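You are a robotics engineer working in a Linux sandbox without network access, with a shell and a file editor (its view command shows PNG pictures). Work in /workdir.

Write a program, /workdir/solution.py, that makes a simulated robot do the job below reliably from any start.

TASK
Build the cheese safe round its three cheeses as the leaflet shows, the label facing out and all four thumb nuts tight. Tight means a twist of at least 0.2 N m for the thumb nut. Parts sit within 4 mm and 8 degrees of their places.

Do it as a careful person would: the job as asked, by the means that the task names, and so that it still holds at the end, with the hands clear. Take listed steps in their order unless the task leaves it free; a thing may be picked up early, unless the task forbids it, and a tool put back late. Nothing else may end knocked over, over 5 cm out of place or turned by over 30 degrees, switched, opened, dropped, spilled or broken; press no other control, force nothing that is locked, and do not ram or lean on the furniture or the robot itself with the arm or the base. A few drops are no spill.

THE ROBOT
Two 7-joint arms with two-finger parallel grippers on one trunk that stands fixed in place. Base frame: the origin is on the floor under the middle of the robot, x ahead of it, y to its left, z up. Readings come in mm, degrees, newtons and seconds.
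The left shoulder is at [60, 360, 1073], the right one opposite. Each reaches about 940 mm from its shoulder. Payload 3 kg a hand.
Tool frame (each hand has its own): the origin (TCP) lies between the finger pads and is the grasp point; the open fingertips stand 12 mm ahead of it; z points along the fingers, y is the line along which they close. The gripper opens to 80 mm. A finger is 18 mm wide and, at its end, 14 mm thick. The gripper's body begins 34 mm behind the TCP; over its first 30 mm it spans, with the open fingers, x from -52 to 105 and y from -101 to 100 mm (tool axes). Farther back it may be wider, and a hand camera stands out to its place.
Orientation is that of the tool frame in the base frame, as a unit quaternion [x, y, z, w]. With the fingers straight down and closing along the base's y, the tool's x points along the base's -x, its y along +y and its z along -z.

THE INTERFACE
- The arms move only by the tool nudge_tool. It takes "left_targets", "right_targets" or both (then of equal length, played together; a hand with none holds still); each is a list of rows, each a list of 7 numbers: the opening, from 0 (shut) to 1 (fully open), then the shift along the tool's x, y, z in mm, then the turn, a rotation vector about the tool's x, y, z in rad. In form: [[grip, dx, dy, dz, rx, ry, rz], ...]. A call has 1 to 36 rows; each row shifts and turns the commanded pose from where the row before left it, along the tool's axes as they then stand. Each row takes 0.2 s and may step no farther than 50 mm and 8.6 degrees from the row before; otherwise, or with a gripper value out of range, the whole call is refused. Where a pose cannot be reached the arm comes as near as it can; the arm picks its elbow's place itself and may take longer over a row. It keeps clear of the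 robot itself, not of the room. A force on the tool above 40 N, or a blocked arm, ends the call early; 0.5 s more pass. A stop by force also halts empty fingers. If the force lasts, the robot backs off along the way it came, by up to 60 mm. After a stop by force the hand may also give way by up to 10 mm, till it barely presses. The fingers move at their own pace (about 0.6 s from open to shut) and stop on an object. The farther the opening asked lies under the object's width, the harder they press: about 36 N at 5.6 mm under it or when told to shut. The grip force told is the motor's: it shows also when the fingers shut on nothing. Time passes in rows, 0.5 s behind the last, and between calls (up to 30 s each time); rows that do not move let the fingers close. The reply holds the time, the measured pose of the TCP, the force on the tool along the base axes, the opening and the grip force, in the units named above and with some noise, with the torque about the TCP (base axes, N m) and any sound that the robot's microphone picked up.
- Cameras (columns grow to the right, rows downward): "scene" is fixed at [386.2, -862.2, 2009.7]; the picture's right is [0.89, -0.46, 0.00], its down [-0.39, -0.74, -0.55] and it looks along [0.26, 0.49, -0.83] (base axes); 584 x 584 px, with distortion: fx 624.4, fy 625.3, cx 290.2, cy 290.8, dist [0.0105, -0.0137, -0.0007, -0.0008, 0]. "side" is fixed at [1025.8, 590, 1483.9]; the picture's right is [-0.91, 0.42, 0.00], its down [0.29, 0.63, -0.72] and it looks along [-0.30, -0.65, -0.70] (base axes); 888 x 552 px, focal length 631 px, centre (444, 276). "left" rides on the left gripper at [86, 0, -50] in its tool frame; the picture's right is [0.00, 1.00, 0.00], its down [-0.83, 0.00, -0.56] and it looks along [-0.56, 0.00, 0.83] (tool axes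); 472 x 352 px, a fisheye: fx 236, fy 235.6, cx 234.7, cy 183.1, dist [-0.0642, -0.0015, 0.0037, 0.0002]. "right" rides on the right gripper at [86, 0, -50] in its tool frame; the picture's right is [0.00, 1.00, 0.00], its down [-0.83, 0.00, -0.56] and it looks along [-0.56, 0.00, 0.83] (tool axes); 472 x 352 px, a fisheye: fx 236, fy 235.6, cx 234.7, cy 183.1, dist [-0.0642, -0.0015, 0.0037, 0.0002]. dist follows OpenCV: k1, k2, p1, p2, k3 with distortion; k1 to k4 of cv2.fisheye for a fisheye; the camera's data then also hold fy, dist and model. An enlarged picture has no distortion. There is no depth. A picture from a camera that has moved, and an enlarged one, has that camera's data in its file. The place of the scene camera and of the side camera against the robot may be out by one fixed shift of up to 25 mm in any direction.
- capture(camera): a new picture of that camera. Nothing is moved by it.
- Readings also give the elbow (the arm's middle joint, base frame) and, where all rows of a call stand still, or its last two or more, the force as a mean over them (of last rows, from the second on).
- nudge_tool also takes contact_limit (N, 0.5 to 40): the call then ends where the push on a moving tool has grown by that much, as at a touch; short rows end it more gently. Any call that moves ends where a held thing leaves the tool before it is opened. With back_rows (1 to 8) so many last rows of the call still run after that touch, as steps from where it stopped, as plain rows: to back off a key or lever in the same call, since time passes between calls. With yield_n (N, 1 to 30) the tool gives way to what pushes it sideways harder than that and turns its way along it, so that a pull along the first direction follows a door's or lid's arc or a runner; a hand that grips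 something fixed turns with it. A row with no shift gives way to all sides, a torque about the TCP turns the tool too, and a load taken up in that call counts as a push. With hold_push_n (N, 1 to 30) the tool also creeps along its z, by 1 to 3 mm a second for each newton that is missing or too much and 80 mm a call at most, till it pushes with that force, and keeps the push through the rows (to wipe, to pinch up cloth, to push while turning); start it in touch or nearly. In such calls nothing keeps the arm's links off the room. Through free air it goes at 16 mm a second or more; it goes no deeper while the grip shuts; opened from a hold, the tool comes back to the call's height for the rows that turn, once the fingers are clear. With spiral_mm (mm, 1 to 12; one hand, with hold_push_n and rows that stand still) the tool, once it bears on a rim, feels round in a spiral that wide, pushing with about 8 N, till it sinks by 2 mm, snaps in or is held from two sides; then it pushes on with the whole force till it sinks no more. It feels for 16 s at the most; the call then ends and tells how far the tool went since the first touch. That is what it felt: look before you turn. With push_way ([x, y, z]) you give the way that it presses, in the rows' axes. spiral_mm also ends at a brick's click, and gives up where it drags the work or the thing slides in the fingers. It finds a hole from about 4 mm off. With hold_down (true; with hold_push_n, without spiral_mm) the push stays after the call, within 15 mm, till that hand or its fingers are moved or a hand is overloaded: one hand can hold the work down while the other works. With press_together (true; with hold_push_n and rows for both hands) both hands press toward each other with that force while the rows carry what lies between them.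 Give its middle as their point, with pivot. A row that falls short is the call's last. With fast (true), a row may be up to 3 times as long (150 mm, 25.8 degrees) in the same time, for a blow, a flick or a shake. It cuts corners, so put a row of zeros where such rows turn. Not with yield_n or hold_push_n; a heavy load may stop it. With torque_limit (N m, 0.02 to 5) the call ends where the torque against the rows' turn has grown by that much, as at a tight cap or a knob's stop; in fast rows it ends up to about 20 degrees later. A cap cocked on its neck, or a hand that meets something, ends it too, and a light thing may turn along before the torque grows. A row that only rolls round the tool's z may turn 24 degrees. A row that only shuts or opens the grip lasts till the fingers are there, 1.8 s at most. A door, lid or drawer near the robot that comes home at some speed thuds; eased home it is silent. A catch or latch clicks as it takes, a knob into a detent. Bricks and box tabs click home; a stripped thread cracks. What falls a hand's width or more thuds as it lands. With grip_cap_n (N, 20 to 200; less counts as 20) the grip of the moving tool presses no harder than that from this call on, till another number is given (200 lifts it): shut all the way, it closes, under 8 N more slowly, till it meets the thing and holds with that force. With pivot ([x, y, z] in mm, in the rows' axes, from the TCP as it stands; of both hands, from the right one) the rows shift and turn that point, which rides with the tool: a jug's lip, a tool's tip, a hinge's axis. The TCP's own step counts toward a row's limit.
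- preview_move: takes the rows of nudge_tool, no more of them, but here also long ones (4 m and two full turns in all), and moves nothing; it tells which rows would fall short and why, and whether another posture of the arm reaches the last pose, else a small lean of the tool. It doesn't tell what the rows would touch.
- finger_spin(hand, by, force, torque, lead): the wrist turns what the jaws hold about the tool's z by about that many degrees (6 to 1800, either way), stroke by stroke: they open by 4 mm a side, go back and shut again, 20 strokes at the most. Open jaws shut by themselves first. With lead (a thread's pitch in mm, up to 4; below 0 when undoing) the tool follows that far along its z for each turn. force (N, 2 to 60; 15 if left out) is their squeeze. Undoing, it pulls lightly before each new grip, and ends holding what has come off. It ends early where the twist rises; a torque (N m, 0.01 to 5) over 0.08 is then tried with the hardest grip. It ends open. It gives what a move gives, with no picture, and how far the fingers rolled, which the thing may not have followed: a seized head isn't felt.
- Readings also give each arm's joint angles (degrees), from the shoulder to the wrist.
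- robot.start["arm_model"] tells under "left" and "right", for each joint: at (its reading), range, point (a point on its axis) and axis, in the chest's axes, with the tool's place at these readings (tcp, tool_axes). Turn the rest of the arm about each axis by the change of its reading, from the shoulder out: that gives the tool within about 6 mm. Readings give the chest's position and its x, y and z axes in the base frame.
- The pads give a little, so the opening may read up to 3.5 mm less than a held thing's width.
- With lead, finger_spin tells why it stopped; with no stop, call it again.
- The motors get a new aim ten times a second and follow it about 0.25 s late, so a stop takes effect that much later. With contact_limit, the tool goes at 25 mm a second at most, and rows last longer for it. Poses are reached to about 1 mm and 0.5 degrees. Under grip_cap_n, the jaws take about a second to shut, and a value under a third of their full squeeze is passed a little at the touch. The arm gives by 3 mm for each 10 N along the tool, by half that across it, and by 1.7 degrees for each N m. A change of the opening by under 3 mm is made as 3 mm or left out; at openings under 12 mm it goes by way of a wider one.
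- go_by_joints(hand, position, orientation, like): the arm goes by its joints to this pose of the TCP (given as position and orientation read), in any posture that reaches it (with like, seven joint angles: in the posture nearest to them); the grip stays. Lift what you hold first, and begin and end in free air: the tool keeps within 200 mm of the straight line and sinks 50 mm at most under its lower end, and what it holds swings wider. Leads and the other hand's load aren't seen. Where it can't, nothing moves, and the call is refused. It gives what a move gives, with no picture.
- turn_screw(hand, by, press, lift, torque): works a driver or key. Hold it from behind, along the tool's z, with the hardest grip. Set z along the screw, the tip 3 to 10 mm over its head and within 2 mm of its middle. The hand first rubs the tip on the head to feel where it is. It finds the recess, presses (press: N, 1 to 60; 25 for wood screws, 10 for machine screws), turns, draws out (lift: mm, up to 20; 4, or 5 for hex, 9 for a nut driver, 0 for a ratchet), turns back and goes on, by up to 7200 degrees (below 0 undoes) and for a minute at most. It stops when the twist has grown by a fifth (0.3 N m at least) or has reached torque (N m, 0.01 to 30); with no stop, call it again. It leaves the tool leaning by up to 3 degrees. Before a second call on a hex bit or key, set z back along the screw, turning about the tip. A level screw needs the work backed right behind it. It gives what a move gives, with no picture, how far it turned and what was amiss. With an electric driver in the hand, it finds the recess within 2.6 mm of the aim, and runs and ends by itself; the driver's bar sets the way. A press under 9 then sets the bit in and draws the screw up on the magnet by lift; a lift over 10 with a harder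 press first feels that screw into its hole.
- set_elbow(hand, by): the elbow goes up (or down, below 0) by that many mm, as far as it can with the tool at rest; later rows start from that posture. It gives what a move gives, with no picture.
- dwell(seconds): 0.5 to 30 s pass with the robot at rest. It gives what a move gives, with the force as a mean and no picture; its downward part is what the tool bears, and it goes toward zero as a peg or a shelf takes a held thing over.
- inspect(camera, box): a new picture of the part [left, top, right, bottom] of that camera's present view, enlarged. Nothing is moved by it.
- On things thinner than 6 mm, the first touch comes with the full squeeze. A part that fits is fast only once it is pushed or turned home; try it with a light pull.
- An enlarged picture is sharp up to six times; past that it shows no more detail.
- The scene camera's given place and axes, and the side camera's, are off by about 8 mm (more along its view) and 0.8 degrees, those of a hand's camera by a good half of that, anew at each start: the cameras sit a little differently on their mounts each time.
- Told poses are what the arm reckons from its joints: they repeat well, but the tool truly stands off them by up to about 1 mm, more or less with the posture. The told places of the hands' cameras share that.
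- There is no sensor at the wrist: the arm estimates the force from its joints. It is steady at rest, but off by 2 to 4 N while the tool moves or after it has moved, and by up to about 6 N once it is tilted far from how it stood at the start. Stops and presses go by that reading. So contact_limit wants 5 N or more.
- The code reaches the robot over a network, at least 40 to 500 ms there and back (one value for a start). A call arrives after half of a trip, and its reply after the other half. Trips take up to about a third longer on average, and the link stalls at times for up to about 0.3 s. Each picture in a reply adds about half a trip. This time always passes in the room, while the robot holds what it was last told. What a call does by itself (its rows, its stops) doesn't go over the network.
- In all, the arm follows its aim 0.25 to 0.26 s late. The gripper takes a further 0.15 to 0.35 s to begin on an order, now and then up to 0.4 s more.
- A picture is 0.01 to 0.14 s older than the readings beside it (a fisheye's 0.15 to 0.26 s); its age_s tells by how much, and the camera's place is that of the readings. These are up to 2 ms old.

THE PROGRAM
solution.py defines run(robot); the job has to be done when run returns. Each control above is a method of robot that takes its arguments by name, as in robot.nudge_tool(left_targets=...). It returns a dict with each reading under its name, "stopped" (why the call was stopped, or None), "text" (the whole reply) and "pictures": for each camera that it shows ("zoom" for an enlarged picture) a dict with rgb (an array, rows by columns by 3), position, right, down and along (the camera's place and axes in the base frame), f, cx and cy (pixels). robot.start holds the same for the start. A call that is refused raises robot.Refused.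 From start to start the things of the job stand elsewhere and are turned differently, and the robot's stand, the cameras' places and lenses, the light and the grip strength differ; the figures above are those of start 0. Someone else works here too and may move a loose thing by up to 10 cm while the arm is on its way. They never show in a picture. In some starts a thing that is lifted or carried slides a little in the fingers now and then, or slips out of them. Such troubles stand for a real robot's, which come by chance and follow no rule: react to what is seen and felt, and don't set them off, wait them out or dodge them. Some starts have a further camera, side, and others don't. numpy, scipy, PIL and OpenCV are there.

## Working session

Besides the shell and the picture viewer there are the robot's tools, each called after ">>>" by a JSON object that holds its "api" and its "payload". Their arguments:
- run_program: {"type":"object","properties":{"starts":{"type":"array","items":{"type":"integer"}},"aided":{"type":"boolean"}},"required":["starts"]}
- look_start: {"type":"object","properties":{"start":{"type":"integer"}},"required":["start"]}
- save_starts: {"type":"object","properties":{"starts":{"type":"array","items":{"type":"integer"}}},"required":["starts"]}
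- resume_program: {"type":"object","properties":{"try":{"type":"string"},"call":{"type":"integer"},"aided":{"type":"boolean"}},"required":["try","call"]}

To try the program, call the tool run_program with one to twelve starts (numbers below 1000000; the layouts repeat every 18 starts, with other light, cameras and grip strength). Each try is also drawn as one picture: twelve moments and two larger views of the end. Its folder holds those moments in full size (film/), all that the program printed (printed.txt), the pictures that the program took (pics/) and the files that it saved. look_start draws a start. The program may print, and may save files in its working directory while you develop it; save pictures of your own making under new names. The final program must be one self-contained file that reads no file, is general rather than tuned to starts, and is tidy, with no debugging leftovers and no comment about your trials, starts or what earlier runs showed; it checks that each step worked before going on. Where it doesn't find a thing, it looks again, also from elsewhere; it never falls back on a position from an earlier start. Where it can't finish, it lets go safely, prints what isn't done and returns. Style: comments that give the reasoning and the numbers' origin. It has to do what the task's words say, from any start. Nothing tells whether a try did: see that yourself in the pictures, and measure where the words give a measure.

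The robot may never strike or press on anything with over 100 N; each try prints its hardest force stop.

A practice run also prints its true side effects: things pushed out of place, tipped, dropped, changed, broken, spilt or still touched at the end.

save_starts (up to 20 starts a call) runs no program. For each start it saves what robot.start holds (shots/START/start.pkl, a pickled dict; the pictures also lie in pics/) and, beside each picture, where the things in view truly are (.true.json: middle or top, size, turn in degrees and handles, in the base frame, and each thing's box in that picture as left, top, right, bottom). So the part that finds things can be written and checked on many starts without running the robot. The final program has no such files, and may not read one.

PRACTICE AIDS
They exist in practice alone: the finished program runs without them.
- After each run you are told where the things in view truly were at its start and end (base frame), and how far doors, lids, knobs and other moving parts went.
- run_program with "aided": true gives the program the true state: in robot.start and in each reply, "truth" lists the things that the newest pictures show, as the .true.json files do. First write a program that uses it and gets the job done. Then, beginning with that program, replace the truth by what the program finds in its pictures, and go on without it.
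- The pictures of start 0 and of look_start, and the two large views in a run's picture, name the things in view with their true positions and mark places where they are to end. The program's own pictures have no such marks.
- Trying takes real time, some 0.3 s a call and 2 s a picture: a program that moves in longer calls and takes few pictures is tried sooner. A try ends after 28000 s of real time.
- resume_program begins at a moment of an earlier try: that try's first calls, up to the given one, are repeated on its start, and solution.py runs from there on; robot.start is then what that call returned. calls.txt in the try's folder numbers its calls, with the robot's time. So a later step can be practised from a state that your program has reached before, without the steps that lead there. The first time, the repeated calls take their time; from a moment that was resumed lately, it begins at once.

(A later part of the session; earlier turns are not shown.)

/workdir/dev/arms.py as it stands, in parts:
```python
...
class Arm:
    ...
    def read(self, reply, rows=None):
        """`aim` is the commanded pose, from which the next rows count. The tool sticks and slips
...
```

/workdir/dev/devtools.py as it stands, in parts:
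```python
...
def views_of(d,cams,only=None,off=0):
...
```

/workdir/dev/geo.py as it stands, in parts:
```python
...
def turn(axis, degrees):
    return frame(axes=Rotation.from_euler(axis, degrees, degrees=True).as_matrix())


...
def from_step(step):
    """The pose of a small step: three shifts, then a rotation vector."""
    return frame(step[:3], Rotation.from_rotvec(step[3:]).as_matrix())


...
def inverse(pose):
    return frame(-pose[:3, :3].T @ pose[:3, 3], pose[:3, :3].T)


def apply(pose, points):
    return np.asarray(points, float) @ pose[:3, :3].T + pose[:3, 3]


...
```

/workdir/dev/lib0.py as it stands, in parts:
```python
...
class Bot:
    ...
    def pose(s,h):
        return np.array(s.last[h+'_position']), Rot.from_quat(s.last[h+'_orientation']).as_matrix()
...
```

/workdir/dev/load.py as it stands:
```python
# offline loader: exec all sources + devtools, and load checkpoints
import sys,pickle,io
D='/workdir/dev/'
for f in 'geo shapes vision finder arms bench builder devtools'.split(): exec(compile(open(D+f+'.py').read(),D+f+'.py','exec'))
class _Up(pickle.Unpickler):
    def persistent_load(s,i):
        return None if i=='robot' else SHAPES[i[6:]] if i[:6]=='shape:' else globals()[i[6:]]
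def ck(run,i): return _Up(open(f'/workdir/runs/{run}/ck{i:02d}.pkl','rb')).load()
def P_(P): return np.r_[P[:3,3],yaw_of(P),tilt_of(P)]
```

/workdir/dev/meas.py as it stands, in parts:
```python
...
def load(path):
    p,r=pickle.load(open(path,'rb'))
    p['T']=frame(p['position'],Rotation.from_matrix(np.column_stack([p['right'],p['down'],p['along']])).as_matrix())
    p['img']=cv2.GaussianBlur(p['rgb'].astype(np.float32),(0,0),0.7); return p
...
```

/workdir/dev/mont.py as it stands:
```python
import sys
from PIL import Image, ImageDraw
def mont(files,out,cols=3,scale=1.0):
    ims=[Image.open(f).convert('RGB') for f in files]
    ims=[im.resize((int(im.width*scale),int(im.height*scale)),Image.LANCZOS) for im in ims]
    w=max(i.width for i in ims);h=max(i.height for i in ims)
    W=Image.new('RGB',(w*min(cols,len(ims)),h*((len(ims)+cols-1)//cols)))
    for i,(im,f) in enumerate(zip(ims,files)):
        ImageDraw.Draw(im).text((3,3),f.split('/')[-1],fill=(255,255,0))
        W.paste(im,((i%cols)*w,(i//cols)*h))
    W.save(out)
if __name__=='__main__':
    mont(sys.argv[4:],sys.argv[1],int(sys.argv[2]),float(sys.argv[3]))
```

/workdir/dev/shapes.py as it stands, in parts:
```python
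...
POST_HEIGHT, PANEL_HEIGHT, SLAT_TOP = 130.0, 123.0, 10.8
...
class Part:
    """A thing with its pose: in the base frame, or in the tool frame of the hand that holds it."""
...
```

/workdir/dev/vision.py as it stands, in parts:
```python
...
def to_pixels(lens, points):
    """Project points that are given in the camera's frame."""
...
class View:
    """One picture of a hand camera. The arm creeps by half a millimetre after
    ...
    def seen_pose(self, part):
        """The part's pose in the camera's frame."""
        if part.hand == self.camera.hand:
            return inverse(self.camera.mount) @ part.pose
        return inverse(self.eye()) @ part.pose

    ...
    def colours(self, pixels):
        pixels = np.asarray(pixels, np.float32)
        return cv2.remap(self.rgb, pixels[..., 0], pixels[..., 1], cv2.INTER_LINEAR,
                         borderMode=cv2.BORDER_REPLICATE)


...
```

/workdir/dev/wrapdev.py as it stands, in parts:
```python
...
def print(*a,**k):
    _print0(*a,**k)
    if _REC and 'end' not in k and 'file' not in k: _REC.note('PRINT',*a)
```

View /tmp/s.png

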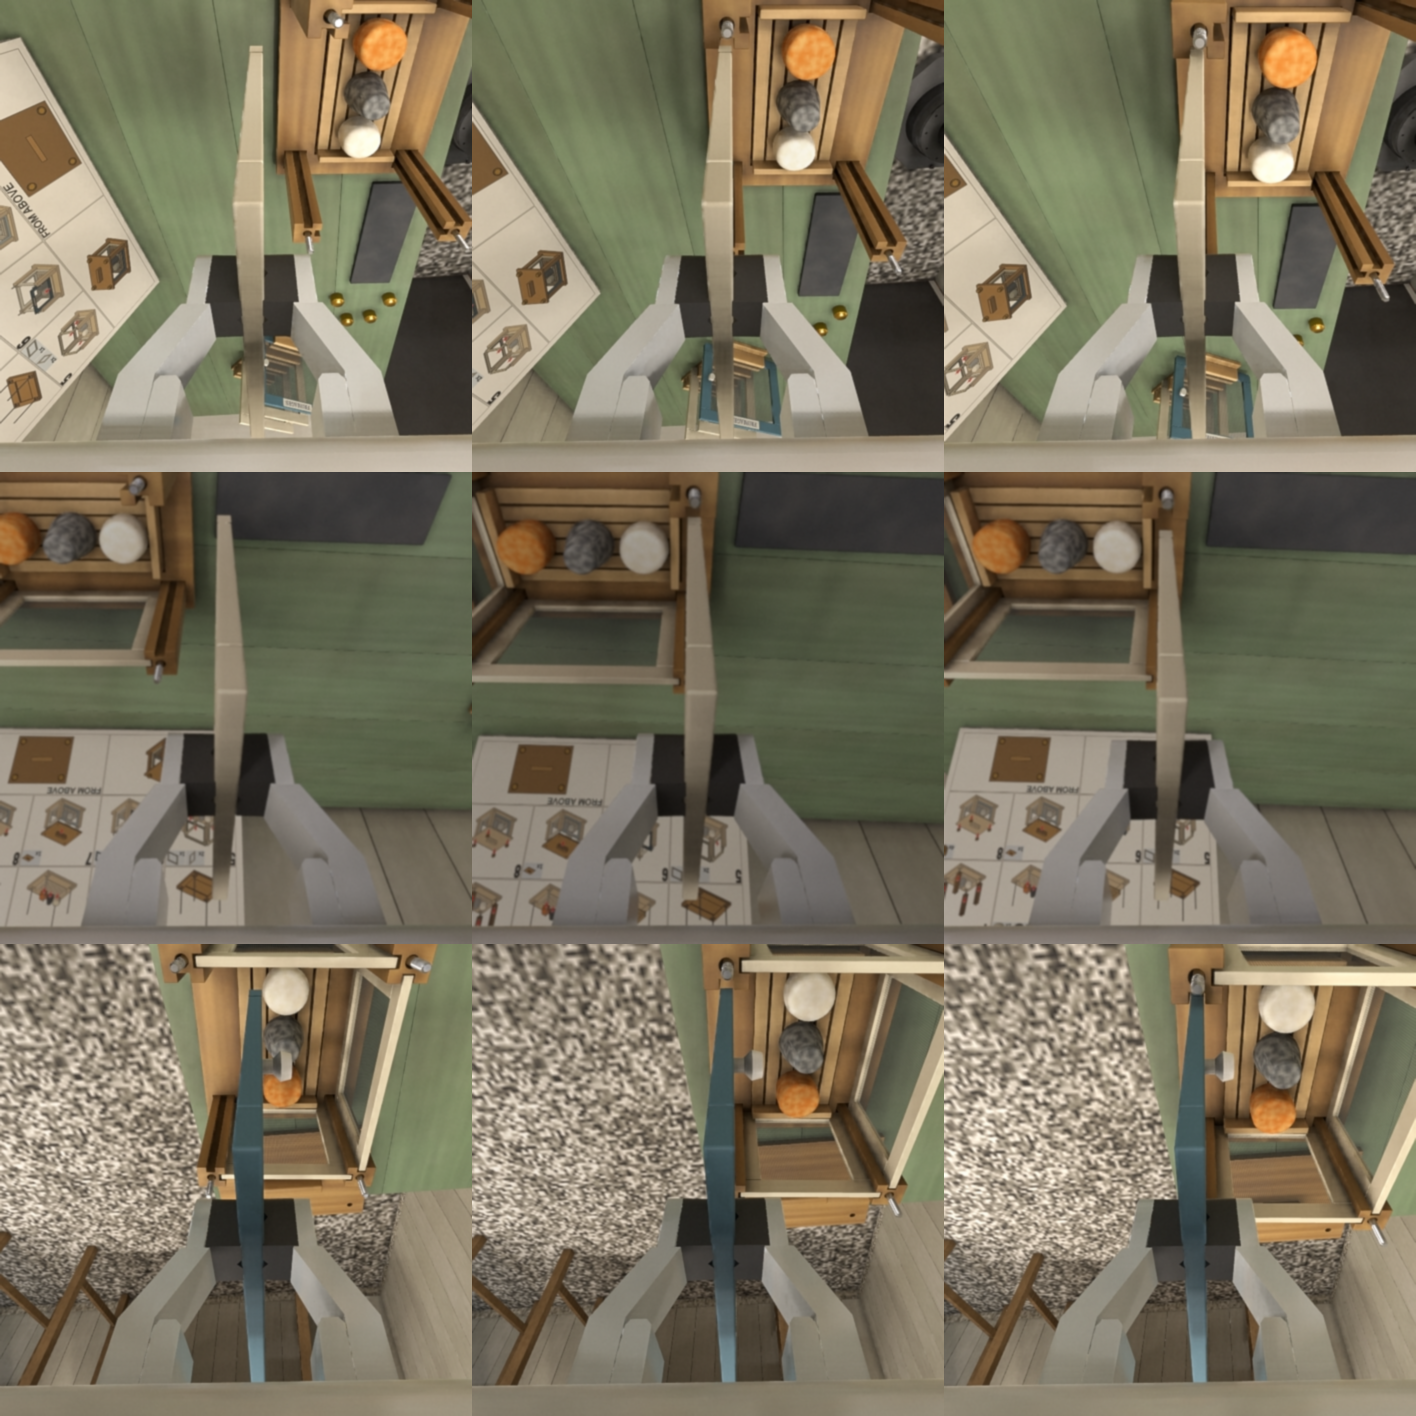

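```bash
cd /workdir; grep -n "PRINT\|EXC" runs/012_start2/log.txt | head; grep -B12 -m1 "PRINT" runs/012_start2/log.txt | cut -c1-220; for s in 0 1 3 5 11; do echo == $s; grep "fit .*panel" runs/012_start$s/log.txt | cut -c1-150; done
```

```text
124:[115 162] PRINT Starting the step again: the right arm ended 657 mm and 180 degrees off its aim.
127:[117 164] PRINT Starting the step again: the right arm ended 657 mm and 179 degrees off its aim.
130:[119 166] PRINT Starting the step again: the right arm ended 655 mm and 179 degrees off its aim.
133:[121 168] PRINT Starting the step again: the right arm ended 655 mm and 178 degrees off its aim.
136:[123 170] PRINT Starting the step again: the right arm ended 655 mm and 178 degrees off its aim.
139:[125 172] PRINT Starting the step again: the right arm ended 655 mm and 178 degrees off its aim.
140:[125 172] EXC Traceback (most recent call last):
148:[125 172] PRINT 
[105 148] play r3 [ 679.   -480.4   781.3   265.54   -1.46    0.11] w42.3 g29.7 F[-0.8 -0.1  5.2] M[-0.17  0.03  0.07] {'contact_limit': 7.0}
[106 149] play r1 [ 678.5  -480.3   779.3   265.54   -1.46    0.11] w57.3 g0.0 F[-1.1 -0.4  2.7] M[-0.08 -0.05  0.  ] 
[107 150] play r3 [ 678.1  -481.6   836.7   265.54   -1.46    0.11] w57.3 g0.0 F[ 0.4  0.3 -0.8] M[0.03 0.06 0.  ] 
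[108 150]   fit washed cheese  sup 0.97 d [ 0.22  0.93 -0.17 -0.    0.    0.  ] at [ 678.63 -483.14  764.98  -94.4     0.  ]
[108 150] ===== 8 post 1
[109 155] play r18 [681.9  123.6  909.6  265.38   0.08   0.08] w39.3 g0.0 F[-1.7 -0.3  0.2] M[ 0.02 -0.06  0.  ] 
[110 155]   fit post  sup 0.97 d [-1.14  0.6  -0.01  0.06 -0.02 -0.09] at [683.14 124.81 739.63 -94.69   0.06]
[111 156] play r1 [682.8  124.6  886.9  265.38   0.08   0.08] w39.3 g0.1 F[ 0.2  0.2 -0.3] M[-0.11  0.1  -0.08] 
[112 158] play r6 [682.6  124.6  864.7  265.38   0.08   0.08] w39.3 g0.1 F[-0.9 -0.8  2.6] M[ 0.12 -0.05  0.14] {'contact_limit': 7.0}
[113 159] play r1 [682.6  124.6  864.8  265.38   0.08   0.08] w25.8 g30.5 F[-1.  -0.7  2.8] M[ 0.13 -0.02  0.15] 
[114 160] play r1 [682.3  124.2  878.8  265.38   0.08   0.08] w25.8 g29.6 F[-0.5  0.  -0.3] M[ 0.05  0.06 -0.12] 
[115 162] play r29 [ 682.    122.8  1033.8   265.38    0.16    0.01] w25.8 g30.3 F[ 0.6 -0.3  0.6] M[0.05 0.14 0.08] 
[115 162] PRINT Starting the step again: the right arm ended 657 mm and 180 degrees off its aim.
== 0
[19 16]   fit labelled panel  sup 0.64 d [14.67 -0.57 -0.19  0.09 -0.1   0.78] at [888.61 133.45 747.81   8.67   0.14]
[19 16]   fit long panel  sup 0.64 d [-2.13 -0.81  0.16  0.04 -0.1   1.01] at [864.   286.91 748.16   8.91   0.1 ]
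[388 478]   fit long panel  sup 0.78 d [ 3.29 -0.84 -0.16  0.03 -0.03 -1.12] at [867.39 286.58 748.     7.79   0.05]
[397 494]   fit long panel  sup 0.63 d [-5.02  1.13 -0.46  0.82  0.64 -0.1 ] at [561.34 -14.13 788.73 -90.15   1.27]
[417 520]   fit long panel  sup 0.61 d [-0.66  0.62 -0.11  0.01  0.89 -0.73] at [ 744.62 -445.23  759.8   -88.33    0.89]
[419 525]   fit short panel  sup 0.68 d [-3.32 -0.17  0.1   0.03 -0.   -0.44] at [868.95 235.07 748.15   8.39   0.03]
[428 542]   fit short panel  sup 0.71 d [ -0.86   1.11 -11.92   0.86   0.56  -0.25] at [561.16 -20.1  778.47 -90.15   0.9 ]
[448 570]   fit short panel  sup 0.62 d [ 1.67  1.09 -0.99 -0.19  0.29  0.38] at [ 677.75 -545.33  758.85 -177.45    0.34]
[450 573]   fit short panel  sup 0.69 d [-1.12 -0.08  0.05  0.02  0.01  0.08] at [879.32 184.35 747.98   8.83   0.02]
[459 590]   fit short panel  sup 0.73 d [-1.06  1.06 -0.97  0.74  0.48 -0.09] at [560.94 -19.31 787.46 -90.16   1.  ]
== 1
[19 17]   fit labelled panel  sup 0.66 d [ 0.41  0.23 -0.22  0.11  0.08 -0.23] at [809.53 169.92 747.78 160.36   0.13]
[19 17]   fit long panel  sup 0.60 d [ 2.32  1.88  0.2  -0.16  0.02 -0.07] at [861.18 317.   748.2  160.52   0.16]
[250 345]   fit long panel  sup 0.88 d [ 4.9   0.23 -0.16  0.01  0.03 -0.45] at [856.48 318.42 748.04 160.07   0.03]
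[259 362]   fit long panel  sup 0.57 d [-5.15 -0.88  0.4  -0.79 -0.57  0.09] at [560.58 -25.34 790.65  90.09   0.96]
[312 422]   fit long panel  sup 0.66 d [ 1.09  0.69  0.23 -0.07  0.07  0.39] at [ 744.49 -425.72  760.57   90.68    0.1 ]
[314 427]   fit short panel  sup 0.83 d [ 3.28 -0.58  0.42 -0.01  0.03 -0.07] at [823.86 220.59 748.34 160.35   0.03]
[323 444]   fit short panel  sup 0.63 d [-2.24 -0.78 -0.18 -0.54 -0.59  0.22] at [560.37 -22.25 789.22  90.33   0.69]
== 3
[17 18]   fit labelled panel  sup 0.70 d [-1.13 -1.26 -0.08 -0.03 -0.07 -1.06] at [844.99 164.64 747.92   4.21   0.08]
[17 18]   fit long panel  sup 0.70 d [-1.12  0.02 -0.04 -0.   -0.09 -0.95] at [832.88 319.92 747.96   4.32   0.09]
[222 355]   fit long panel  sup 0.75 d [ 3.94  3.91 -0.05  0.1  -0.01  1.61] at [836.52 324.11 747.91   5.93   0.1 ]
[231 373]   fit long panel  sup 0.58 d [-4.44  0.26  1.09  0.71  0.19 -0.07] at [561.44 -16.47 791.22 -89.9    0.91]
[251 403]   fit long panel  sup 0.69 d [-0.59  1.5   0.01  0.17 -0.09  0.03] at [ 741.94 -457.31  760.5   -91.93    0.19]
[253 409]   fit short panel  sup 0.77 d [-0.02  1.91  0.05  0.02 -0.07  0.46] at [836.76 270.06 748.     4.75   0.07]
[262 427]   fit short panel  sup 0.68 d [-0.85 -0.21  0.55  0.36  0.27 -0.12] at [560.57 -19.7  790.01 -90.09   0.56]
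[282 458]   fit short panel  sup 0.72 d [ 0.82 -0.35 -0.06 -0.69  0.04 -0.22] at [ 667.32 -550.67  761.13  177.88    0.69]
[284 462]   fit short panel  sup 0.75 d [-0.46  1.44  0.24  0.01 -0.05  0.07] at [840.39 217.8  748.17   4.32   0.05]
[293 481]   fit short panel  sup 0.69 d [ 0.02  0.39  0.39  0.59  0.33 -0.15] at [560.51 -20.13 790.01 -90.08   0.78]
[356 575]   fit short panel  sup 0.77 d [-2.58 -1.08  1.46  0.22  0.21  0.28] at [ 675.31 -359.65  762.38  178.34    0.3 ]
[358 578]   fit short panel  sup 0.98 d [-0.18 -0.89  3.14 -0.03  0.1  -0.05] at [ 672.9  -359.76  764.06  178.01    0.1 ]
== 5
[19 17]   fit labelled panel  sup 0.58 d [-2.09 -0.74 -0.15 -0.06 -0.05  0.9 ] at [914.38  86.48 747.85  24.59   0.07]
[19 17]   fit long panel  sup 0.58 d [-0.4   0.02  0.12 -0.06 -0.02  0.79] at [849.62 227.85 748.12  24.49   0.06]
[248 357]   fit long panel  sup 0.76 d [-5.61  2.34 -0.05  0.03 -0.01  1.22] at [843.55 227.66 748.07  25.71   0.03]
[257 375]   fit long panel  sup 0.61 d [ 5.22  0.24 -0.15 -0.12  0.38  0.08] at [560.65 -25.04 788.14 -89.72   0.73]
[284 408]   fit long panel  sup 0.60 d [-2.35  1.54  0.41 -0.05  0.01  0.19] at [ 746.99 -439.14  761.15  -95.18    0.05]
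[286 413]   fit short panel  sup 0.82 d [-3.63  0.93  0.26 -0.02 -0.05  0.37] at [867.52 180.07 748.29  24.89   0.05]
[295 431]   fit short panel  sup 0.70 d [ 3.48  0.6  -1.08 -0.02  0.46  0.17] at [560.53 -23.71 788.5  -89.75   0.52]
== 11
[18 15]   fit labelled panel  sup 0.60 d [ 1.14 -0.   -0.25 -0.18  0.03  0.64] at [777.11 124.7  747.75 142.81   0.18]
[18 15]   fit long panel  sup 0.60 d [-1.8   0.65 -0.47 -0.25  0.1   0.51] at [871.02 248.38 747.53 142.68   0.27]
[239 308]   fit long panel  sup 0.93 d [-2.69 -4.51 -0.3  -0.05  0.05  1.43] at [875.89 250.33 747.24 144.11   0.08]
[248 323]   fit long panel  sup 0.68 d [ 3.14  0.2   0.38 -0.28 -0.39 -0.02] at [559.85 -17.57 789.83  90.02   0.37]
[268 349]   fit long panel  sup 0.86 d [-0.72 -1.2   1.39  0.12 -0.06 -0.19] at [ 749.05 -449.42  761.5    84.8     0.13]
[270 354]   fit short panel  sup 0.80 d [-4.59 -3.04 -0.21 -0.03  0.06  0.23] at [813.9  165.57 747.46 143.     0.06]
[279 369]   fit short panel  sup 0.73 d [ 3.57  0.12  0.08 -0.23 -0.33 -0.04] at [560.15 -16.65 789.31  90.     0.77]
[307 403]   fit short panel  sup 0.68 d [-0.32 -0.8   1.51  0.39  0.14 -0.28] at [ 669.48 -538.21  761.84   -5.95    0.41]
[309 406]   fit short panel  sup 0.72 d [-5.01 -2.77 -0.1  -0.05  0.02  0.2 ] at [845.38 206.32 747.5  142.92   0.05]
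[318 422]   fit short panel  sup 0.73 d [ 4.32  0.26  0.14 -0.16 -0.19  0.04] at [559.38 -15.55 789.75  90.01   0.34]
[338 447]   fit short panel  sup 0.82 d [ 1.7  -2.08  0.74 -0.57 -0.07  0.02] at [ 687.99 -350.64  761.08   -5.35    0.57]
[340 451]   fit labelled panel  sup 0.78 d [-5.57 -2.46  0.17 -0.05  0.03  0.26] at [783.03 123.3  747.92 143.07   0.06]
[349 465]   fit labelled panel  sup 0.73 d [ 4.38  0.71 -0.06 -0.11 -0.3  -0.02] at [559.57 -15.85 789.07  89.82   0.55]
[369 495]   fit labelled panel  sup 0.69 d [-0.17 -0.62  1.19  0.47  0.03 -0.26] at [ 607.36 -436.79  761.36  -94.97    0.47]
```

```bash
cd /workdir; python3 dev/mont.py /tmp/s.png 2 0.8 runs/012_start11/ov/0349_labelled.jpg runs/012_start11/ov/0248_long.jpg runs/012_start11/ov/0340_labelled.jpg runs/012_start11/ov/0369_labelled.jpg runs/012_start11/ov/0258_post.jpg runs/012_start11/ov/0279_short.jpg
```

```text
(no output)
```

View /tmp/s.png

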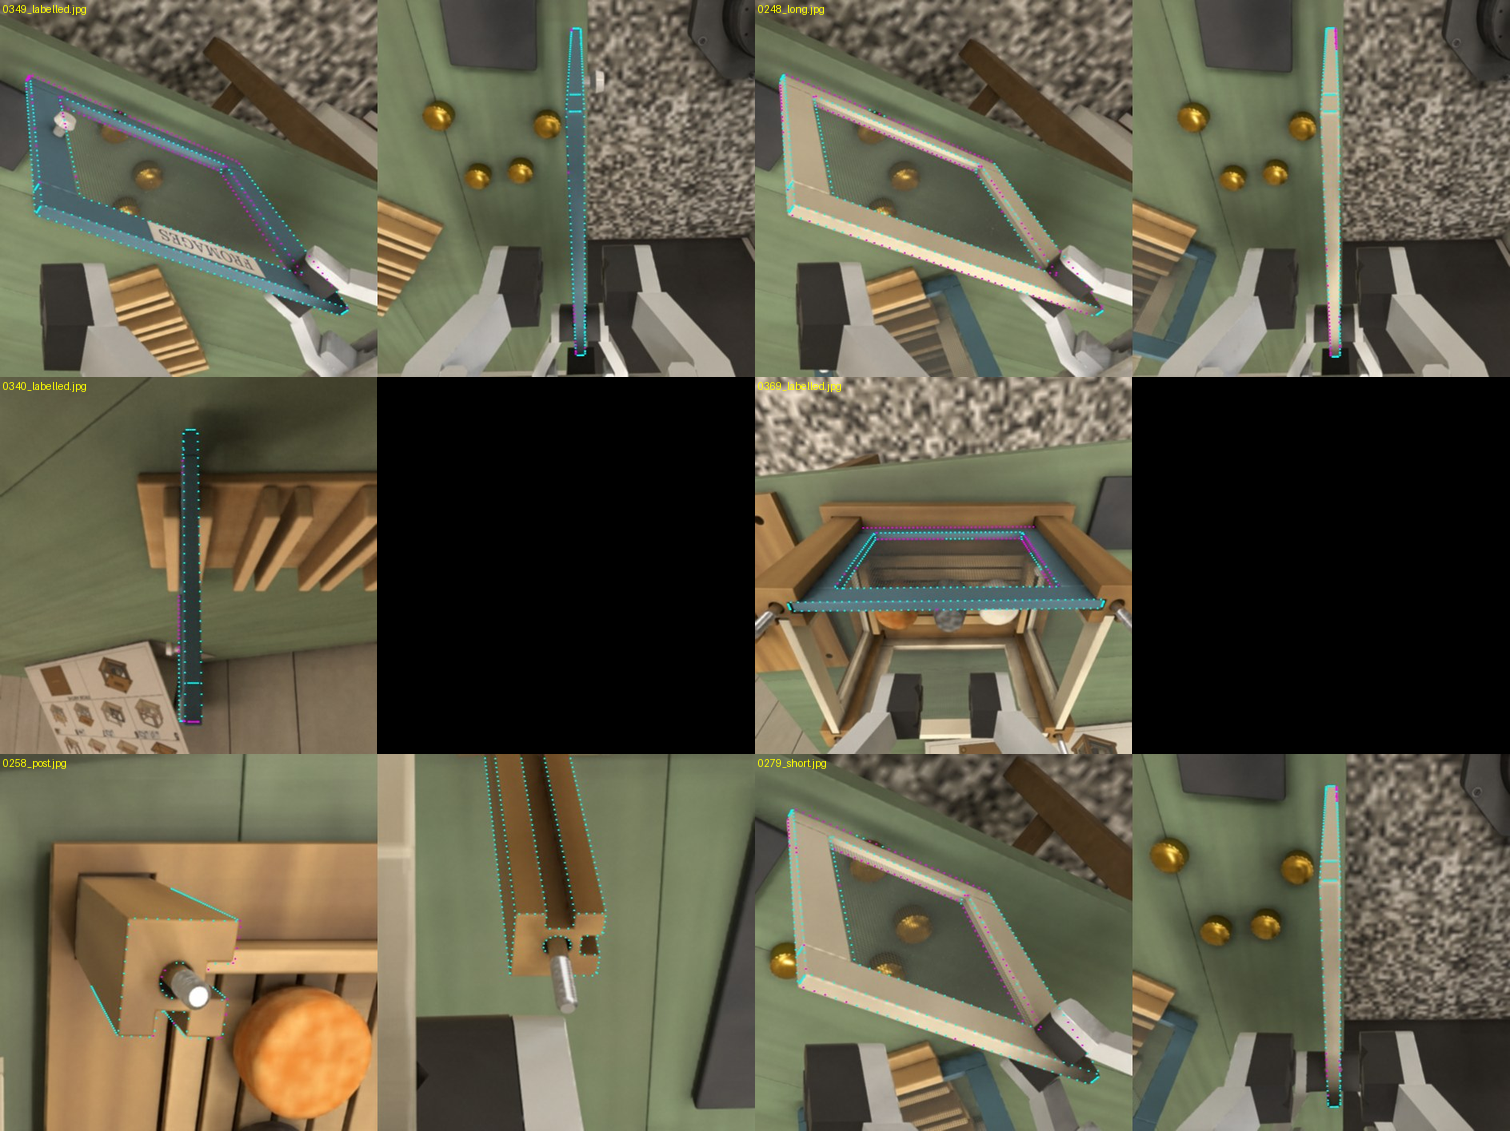

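```bash
cd /workdir; dev/lg 012_start0 13 14 170; python3 dev/mont.py /tmp/s.png 2 0.8 runs/012_start0/ov/0419_short.jpg runs/012_start0/ov/0428_short.jpg runs/012_start0/ov/0435_hold_short.jpg runs/012_start0/ov/0448_short.jpg
```

```text
[417 520] ===== 13 short panel
[418 525] play l10 [794.2 223.8 899.7 188.65 -35.02 -0.04] w19.4 g0.1 F[-0.6 1.9 -0.6] r21 [ 479.7 -420.6 1059.9 180.11 -0. -0.23] w19.4 g0.1 F[-0.1 -1.4 -2. ] 
[419 525] fit short panel sup 0.68 d [-3.32 -0.17 0.1 0.03 -0. -0.44] at [868.95 235.07 748.15 8.39 0.03]
[420 526] play l1 [799.9 224.4 887.3 188.16 -35.13 -0.06] w19.4 g0.0 F[-1. 1.6 1.8] 
[421 528] play l7 [816.4 226.9 863.6 188.16 -35.13 -0.06] w19.4 g0.0 F[-2.2 0.9 0.6] CL7
[422 530] play l1 [816.4 226.9 863.7 188.16 -35.13 -0.06] w6.4 g36.4 F[-2.1 1.1 0.6] 
[423 532] play l8 [816.6 227.2 895.6 188.16 -35.13 -0.06] w5.4 g35.9 F[-1.5 1.4 -1. ] CL7
[424 537] play l20 [560.4 32.1 906. 90.25 -35.08 0.25] w5.4 g36.0 F[-2. 2. 0.1] 
[425 539] play r9 [ 534.7 -106.5 982.4 204.96 0.29 -0.3 ] w19.4 g0.1 F[-0.7 -0.8 -0.7] 
[427 542] play r10 [559.8 -41.2 952.9 270.4 -0.08 -0.08] w19.4 g0.0 F[-0.9 -0.8 -0.2] 
[428 542] fit short panel sup 0.71 d [ -0.86 1.11 -11.92 0.86 0.56 -0.25] at [561.16 -20.1 778.47 -90.15 0.9 ]
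[429 543] play r1 [558.9 -42.5 918.2 269.84 -0.41 0.57] w19.4 g0.0 F[ 0.2 0.3 -1. ] 
[430 545] play r6 [558.8 -42.1 896.4 269.84 -0.24 0.57] w19.4 g0.0 F[-0.3 -0.3 -0.4] CL7
[431 546] play r1 [559.2 -42.2 896.5 269.68 -0.33 0.49] w5.8 g36.0 F[ 1.6 -0.3 -0.8] 
[432 547] play l1 [560.2 32.2 906.3 89.97 -35.05 0.16] w19.4 g0.1 F[-2.5 1.7 1.2] 
[433 549] play l3 [560.6 58.1 943.2 89.97 -35.05 0.16] w19.4 g0.0 F[-1.4 2.1 -0.9] 
[434 553] play r19 [ 660.1 -589.7 1037.1 182.75 -0.01 -0.23] w5.8 g35.9 F[-0.9 -0.8 -1.5] l14 [ 479.1 419.8 1059. 180.23 0. 0.34] w19.4 g0.1 F[-1. 1.9 0.1] 
[435 553] hold short panel sup 0.72 d(tool) [ 0.08 0.47 1.44 -0.14 0.05 0.09] at [-21.26 0.73 119.62 -0.14 -0.24 0.09]
[436 553] fit base sup 0.75 d [ 0.12 0.12 0.15 0.03 0.04 -0.02] at [ 674.25 -449.35 739.91 -87.49 0.05]
[438 553] fit post sup 0.89 d [-0.3 -1.16 -0.13 -0.01 -0.02 1.94] at [ 749.07 -541.39 753.56 92.96 0.02]
[438 553] fit post sup 0.73 d [ 1.1 0.31 -0.17 0.05 -0.05 -1.82] at [ 609.68 -546.56 753.63 0.72 0.08]
[439 556] play r4 [ 659. -545.7 1017.8 182.29 0.35 0.22] w5.8 g35.9 F[-0.3 -1.4 -0.7] 
[440 556] hold short panel sup 0.80 d(tool) [ 0.11 0.05 -0.11 0.05 0.02 0.1 ] at [-21.12 0.65 119.52 -0.09 -0.22 0.19]
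[441 557] play r2 [ 659.3 -545.4 1006.7 182.29 0.35 0.22] w5.8 g36.1 F[ 0.1 -1. -0.2] 
[442 559] play r4 [ 658.9 -545.4 992.9 182.29 0.35 0.22] w5.8 g35.7 F[-0.1 -1.3 -0.3] CL7
[443 559] hold short panel sup 0.80 d(tool) [ 0.03 0.03 0.02 0.02 0.14 -0.05] at [-20.8 0.65 119.59 -0.07 -0.09 0.14]
[444 564] play r24 [ 659.2 -545.5 878.9 182.18 0.12 0.34] w5.8 g35.8 F[-0.8 -0.9 1.1] CL7
[445 565] play r1 [ 659.3 -545.5 878. 182.63 0.12 0.34] w18.7 g0.1 F[ 0. -0.9 -0.7] 
[446 566] play r3 [ 659.2 -545.5 922.9 182.63 0.12 0.34] w18.7 g0.1 F[-0.5 -0.2 -1.5] 
[447 570] play r13 [ 679.4 -544.1 945.8 273.32 -0.24 0.09] w18.7 g0.0 F[-0.2 -0.1 -0.6] 
[448 570] fit short panel sup 0.62 d [ 1.67 1.09 -0.99 -0.19 0.29 0.38] at [ 677.75 -545.33 758.85 -177.45 0.34]
```

View /tmp/s.png

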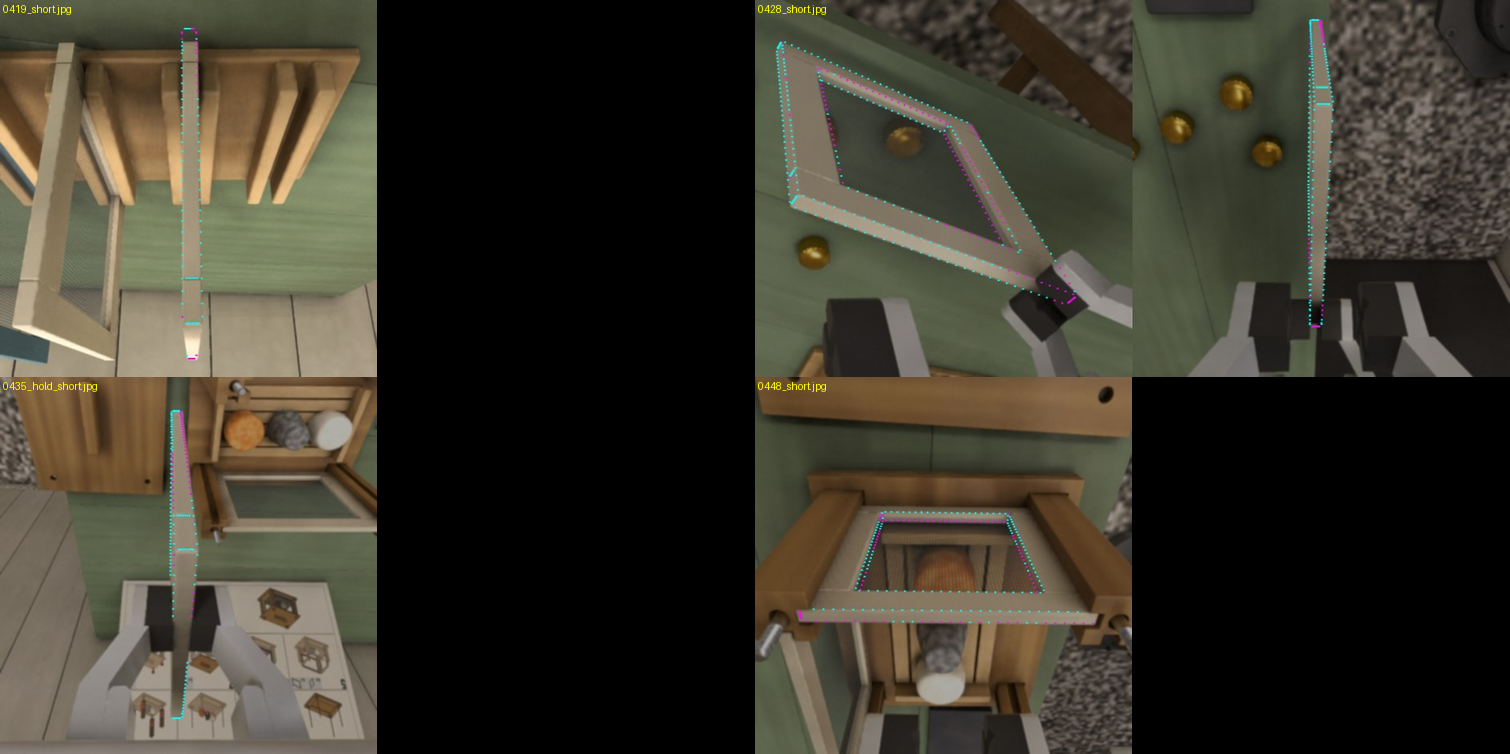

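```bash
cd /workdir; python3 -c "import matplotlib; print(matplotlib.__version__)"; cat > /tmp/a.py <<'E'
exec(open('/workdir/dev/load.py').read())
import re
DATA=[]
for s in (0,1,3,5,11):
    run=f'012_start{s}'
    b=ck(run,12); cams={a.name:a.camera for a in b.arms}
    L=open(f'/workdir/runs/{run}/log.txt').read().split('\n')
    rows=[]
    for l in L:
        m=re.match(r'\[(\d+) \d+\]\s+hold (\w+ panel) sup (\S+) d\(tool\) \[(.*?)\] at \[(.*?)\]',l)
        if m: rows.append((int(m[1]),m[2],float(m[3]),np.array(m[4].split(),float),np.array(m[5].split(),float)))
    V=views_of('/workdir/runs/'+run,cams,set(r[0] for r in rows))
    for c,k,sup,d,at in rows:
        v=V[c]; v.rgb=v.rgb.astype(np.float16)
        DATA.append((s,c,k,sup,at,v))
    print(run,len(rows))
pickle.dump([(s,c,k,sup,at,dict(lens=v.lens,rgb=v.rgb,tool=v.tool,mount=v.camera.mount,fingers=v.fingers)) for s,c,k,sup,at,v in DATA],open('/tmp/holds.pkl','wb'))
for s,c,k,sup,at,v in DATA: print(s,c,k,sup,at)
E
python3 /tmp/a.py | awk 'NR<=60'
```

```text
012_start0 32
012_start1 18
012_start3 20
012_start5 35
012_start11 15
0 404 long panel 0.85 [-45.22   0.52 118.34   0.04  -0.17   0.31]
0 409 long panel 0.91 [-45.27   0.42 117.97   0.04  -0.26   0.42]
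0 412 long panel 0.88 [-45.14   0.26 118.02   0.09  -0.2    0.45]
0 435 short panel 0.72 [-21.26   0.73 119.62  -0.14  -0.24   0.09]
0 440 short panel 0.8 [-21.12   0.65 119.52  -0.09  -0.22   0.19]
0 443 short panel 0.8 [-20.8    0.65 119.59  -0.07  -0.09   0.14]
0 466 short panel 0.78 [-20.22   2.25 118.84  -0.93  -0.1   -0.02]
0 471 short panel 0.92 [-13.66   2.45 121.19  -0.83   2.65  -0.11]
0 473 short panel 0.83 [ -8.85   2.4  122.82  -0.97   4.74  -0.16]
0 475 short panel 0.76 [-14.67   2.23 120.    -0.77   1.95  -0.08]
0 478 short panel 0.66 [-35.24   1.89 115.64  -0.81  -8.02  -0.14]
0 480 short panel 0.91 [-46.4    1.31 112.51  -0.43 -13.39  -0.15]
0 483 short panel 0.88 [-67.36   1.44 101.35  -0.44 -24.6   -0.33]
0 485 short panel 0.83 [-70.78   1.21  98.63  -0.32 -26.56  -0.31]
0 489 short panel 1.0 [-87.48   1.81  82.01  -0.67 -36.97  -0.28]
0 494 short panel 0.98 [-87.49   2.41  82.09  -0.91 -36.96  -0.37]
0 502 short panel 0.96 [-87.42   2.44  82.21  -0.91 -36.92  -0.42]
0 507 short panel 0.9 [-87.25   1.87  82.62  -0.73 -36.81  -0.31]
0 512 short panel 0.97 [-87.24   1.93  82.22  -0.85 -36.89  -0.18]
0 517 short panel 0.87 [-86.35   0.21  83.21  -0.17 -36.29   0.1 ]
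0 522 short panel 0.96 [-91.35  -0.6   77.     0.2  -39.96   0.34]
0 525 short panel 0.95 [-91.14  -0.52  77.24   0.17 -39.77   0.36]
0 530 short panel 0.96 [-86.4   -0.67  82.91   0.27 -36.37   0.27]
0 532 short panel 0.95 [-86.2   -0.59  83.31   0.3  -36.22   0.25]
0 536 short panel 0.96 [-84.96  -0.12  84.73   0.12 -35.36   0.13]
0 540 short panel 0.94 [-85.85   0.04  84.     0.01 -35.94   0.22]
0 544 short panel 1.0 [-86.66  -0.09  83.17   0.03 -36.5    0.29]
0 548 short panel 0.99 [-86.65  -0.15  83.2    0.08 -36.49   0.31]
0 551 short panel 0.98 [-86.58  -0.15  83.26   0.06 -36.45   0.33]
0 556 short panel 1.0 [-86.91  -0.01  83.01  -0.05 -36.66   0.35]
0 561 short panel 1.0 [-86.59  -0.08  83.4   -0.01 -36.43   0.34]
0 564 short panel 1.0 [-86.56  -0.08  83.43   0.01 -36.42   0.34]
1 266 long panel 0.8 [ -45.74    0.07  116.91    0.52   -0.25 -179.92]
1 271 long panel 0.93 [ -41.84    0.14  119.61   -2.24   -0.31 -179.85]
1 274 long panel 0.87 [-42.11   0.34 119.52   2.02   0.2  179.89]
1 279 long panel 0.85 [ -57.     -0.42  112.04    9.52   -0.3  -179.33]
1 282 long panel 0.87 [ -57.08   -0.54  111.92    9.62   -0.18 -179.38]
1 287 long panel 0.89 [ -57.     -0.46  111.61    9.68   -0.26 -179.4 ]
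1 291 long panel 0.85 [ -58.63   -0.91  110.7    11.11    0.03 -179.26]
1 295 long panel 0.87 [ -59.89   -1.06  109.7    12.28    0.09 -179.05]
1 299 long panel 0.94 [ -61.19   -1.2   108.52   13.49    0.18 -178.95]
1 302 long panel 0.85 [ -78.48   -0.98   96.75   28.51    0.24 -177.39]
1 304 long panel 0.93 [ -79.42   -1.13   96.02   29.44    0.32 -177.26]
1 307 long panel 0.93 [ -79.35   -1.6    96.07   29.35    0.5  -177.13]
1 330 short panel 0.77 [ -17.09    1.1   116.68   -2.04   -1.12 -179.86]
1 334 short panel 0.75 [ -15.03    1.52  117.4    -3.38   -1.45 -179.9 ]
1 338 short panel 0.87 [ -20.11    1.58  114.29    0.6    -1.55 -179.92]
1 342 short panel 0.85 [ -20.08    1.88  114.18    0.67   -1.8  -179.87]
1 346 short panel 0.85 [ -20.05    1.87  113.99    0.72   -1.81 -179.86]
1 350 short panel 0.82 [ -19.99    1.85  113.83    0.74   -1.83 -179.8 ]
3 238 long panel 0.87 [-44.92   0.47 118.1   -0.09  -0.03   0.31]
3 243 long panel 0.94 [-44.73   0.57 117.49  -0.22  -0.12   0.38]
3 246 long panel 0.94 [-44.9    0.54 117.42  -0.23  -0.2    0.41]
3 269 short panel 0.81 [-16.85   0.83 119.07  -0.27   1.28  -0.02]
3 274 short panel 0.97 [-19.42   0.23 117.23  -0.07  -0.08   0.14]Traceback (most recent call last):
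  File "<string>", line 1, in <module>
    import matplotlib; print(matplotlib.__version__)
    ^^^^^^^^^^^^^^^^^
ModuleNotFoundError: No module named 'matplotlib'
```

```bash
cd /workdir; cat > /tmp/h.py <<'E'
exec(open('/workdir/dev/load.py').read())
class C: pass
def holds():
    out=[]
    for s,c,k,sup,at,d in pickle.load(open('/tmp/holds.pkl','rb')):
        v=View.__new__(View); v.lens=d['lens']; v.rgb=d['rgb'].astype('f4'); v.tool=d['tool']; v.fingers=d['fingers']; v.error=np.eye(4)
        v.camera=C(); v.camera.mount=d['mount']; v.camera.hand='right'
        P=from_step(at/[1,1,1,57.3,57.3,57.3])@turn('x',180)
        out.append((s,c,k,v,P))
    return out
E
cat > /tmp/a.py <<'E'
exec(open('/tmp/h.py').read())
rows=[]; last=None; n=0
for s,c,k,v,P in holds():
    if last is None or last[0]!=s or c-last[1]>14: n=0
    last=(s,c); n+=1
    if n>3: continue
    eye=v.camera.mount[:3,3]
    ph=np.radians(np.arange(5,56,.05))
    # point on the nominal end face x=42 or top z=-5
    d=np.column_stack([-np.sin(ph),0*ph,np.cos(ph)])
    t=np.minimum(np.maximum((eye[0]-42)/np.sin(ph),(-5-eye[2])/np.cos(ph)),190)
    pts=eye+d*t[:,None]
    n_=P[:3,1]; pts[:,1]-=((pts-P[:3,3])@n_)/n_[1]
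    G=pts[None]+np.linspace(-4.5,4.5,19)[:,None,None]*np.array([0,1,0])
    px=to_pixels(v.lens,apply(inverse(v.camera.mount),G.reshape(-1,3))).reshape(19,-1,2)
    im=v.colours(px); im=(im*(170/np.percentile(im[9,300:].max(1),70))).clip(0,255).astype('u1')
    im=np.hstack([np.zeros((19,70,3),'u1'),im]); cv2.putText(im,f'{s} {c}',(1,14),0,.45,(255,255,0))
    rows.append(np.vstack([im,0*im[:2]]))
cv2.imwrite('/tmp/s.png',cv2.resize(np.vstack(rows),None,fx=1.3,fy=1.3)[...,::-1])
E
python3 /tmp/a.py
```

```text
(no output)
```

View /tmp/s.png

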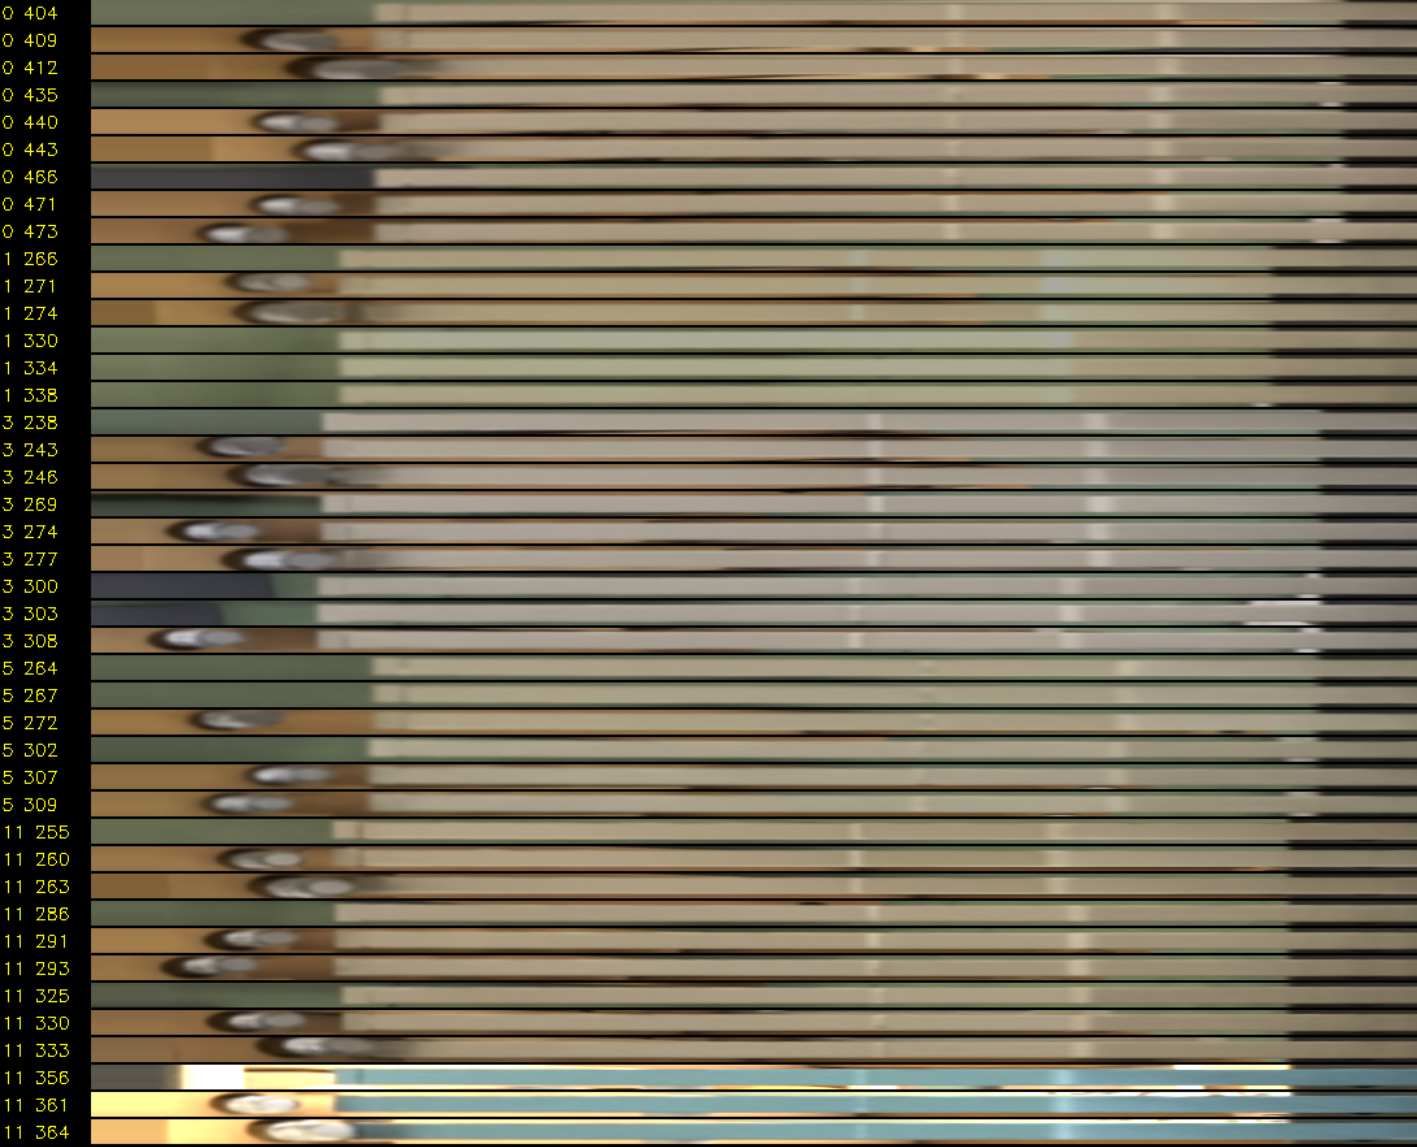

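```bash
cd /workdir; cat > /tmp/strip.py <<'E'
from scipy.ndimage import gaussian_filter1d
class EndFace:
    ANGLES = np.arange(3.0, 58.0, 0.05)
    def __init__(self, view, panel):
        self.eye = view.camera.mount[:3, 3]
        half = panel.shape.high[0]
        self.end = half * np.sign(panel.pose[0, 0])
        eye = apply(inverse(panel.pose), self.eye)
        rays = np.column_stack([-np.sin(np.radians(self.ANGLES)), 0 * self.ANGLES, np.cos(np.radians(self.ANGLES))]) @ panel.pose[:3, :3]
        to_end = np.clip((self.end - eye[0]) / rays[:, 0], 0, 190) 
        to_end[to_end==0]=190
        middle = (eye + rays * np.maximum(to_end, (PANEL_HEIGHT - eye[2]) / rays[:, 2])[:, None]) * (1, 0, 1)
        pixels = np.array([to_pixels(view.lens, apply(view.seen_pose(panel), middle + (0, y, 0))) for y in np.linspace(-1.2, 1.2, 9)])
        self.shade = np.log(view.colours(pixels).mean(0) + 15)
        self.slope = gaussian_filter1d(self.shade, 3, axis=0, order=1) / 0.05
    def angle(self, pose, z):
        x, _, z = apply(pose, (self.end, 0, z)) - self.eye
        return np.degrees(np.arctan2(-x, z))
E
cat > /tmp/a.py <<'E'
exec(open('/tmp/h.py').read()); exec(open('/tmp/strip.py').read())
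rows=[]; last=None; n=0
for s,c,k,v,P in holds():
    if last is None or last[0]!=s or c-last[1]>14: n=0; P0=P
    last=(s,c); n+=1
    if n>2: continue
    part=Part(k,P0,'right'); f=EndFace(v,part)
    e=np.sqrt(gaussian_filter1d((f.slope**2).sum(1),6))
    line=-gaussian_filter1d(f.shade.mean(1),5,order=2)/.05**2
    im=np.full((52,len(e),3),255,'u1')
    for y,col in ((e*300,(200,0,0)),(10+line*120,(0,0,220))):
        cv2.polylines(im,[np.column_stack([np.arange(len(e)),51-y.clip(0,51)]).astype('i4')],False,col,1,cv2.LINE_AA)
    for z in (0,109,123): x=int((f.angle(P0,z)-3)/.05); im[:6,x]=0
    cv2.putText(im,f'{s} {c}',(1,14),0,.45,(0,120,0)); im[-1]=160
    rows.append(im)
cv2.imwrite('/tmp/s.png',np.vstack(rows)[...,::-1])
E
python3 /tmp/a.py
```

```text
(no output)
```

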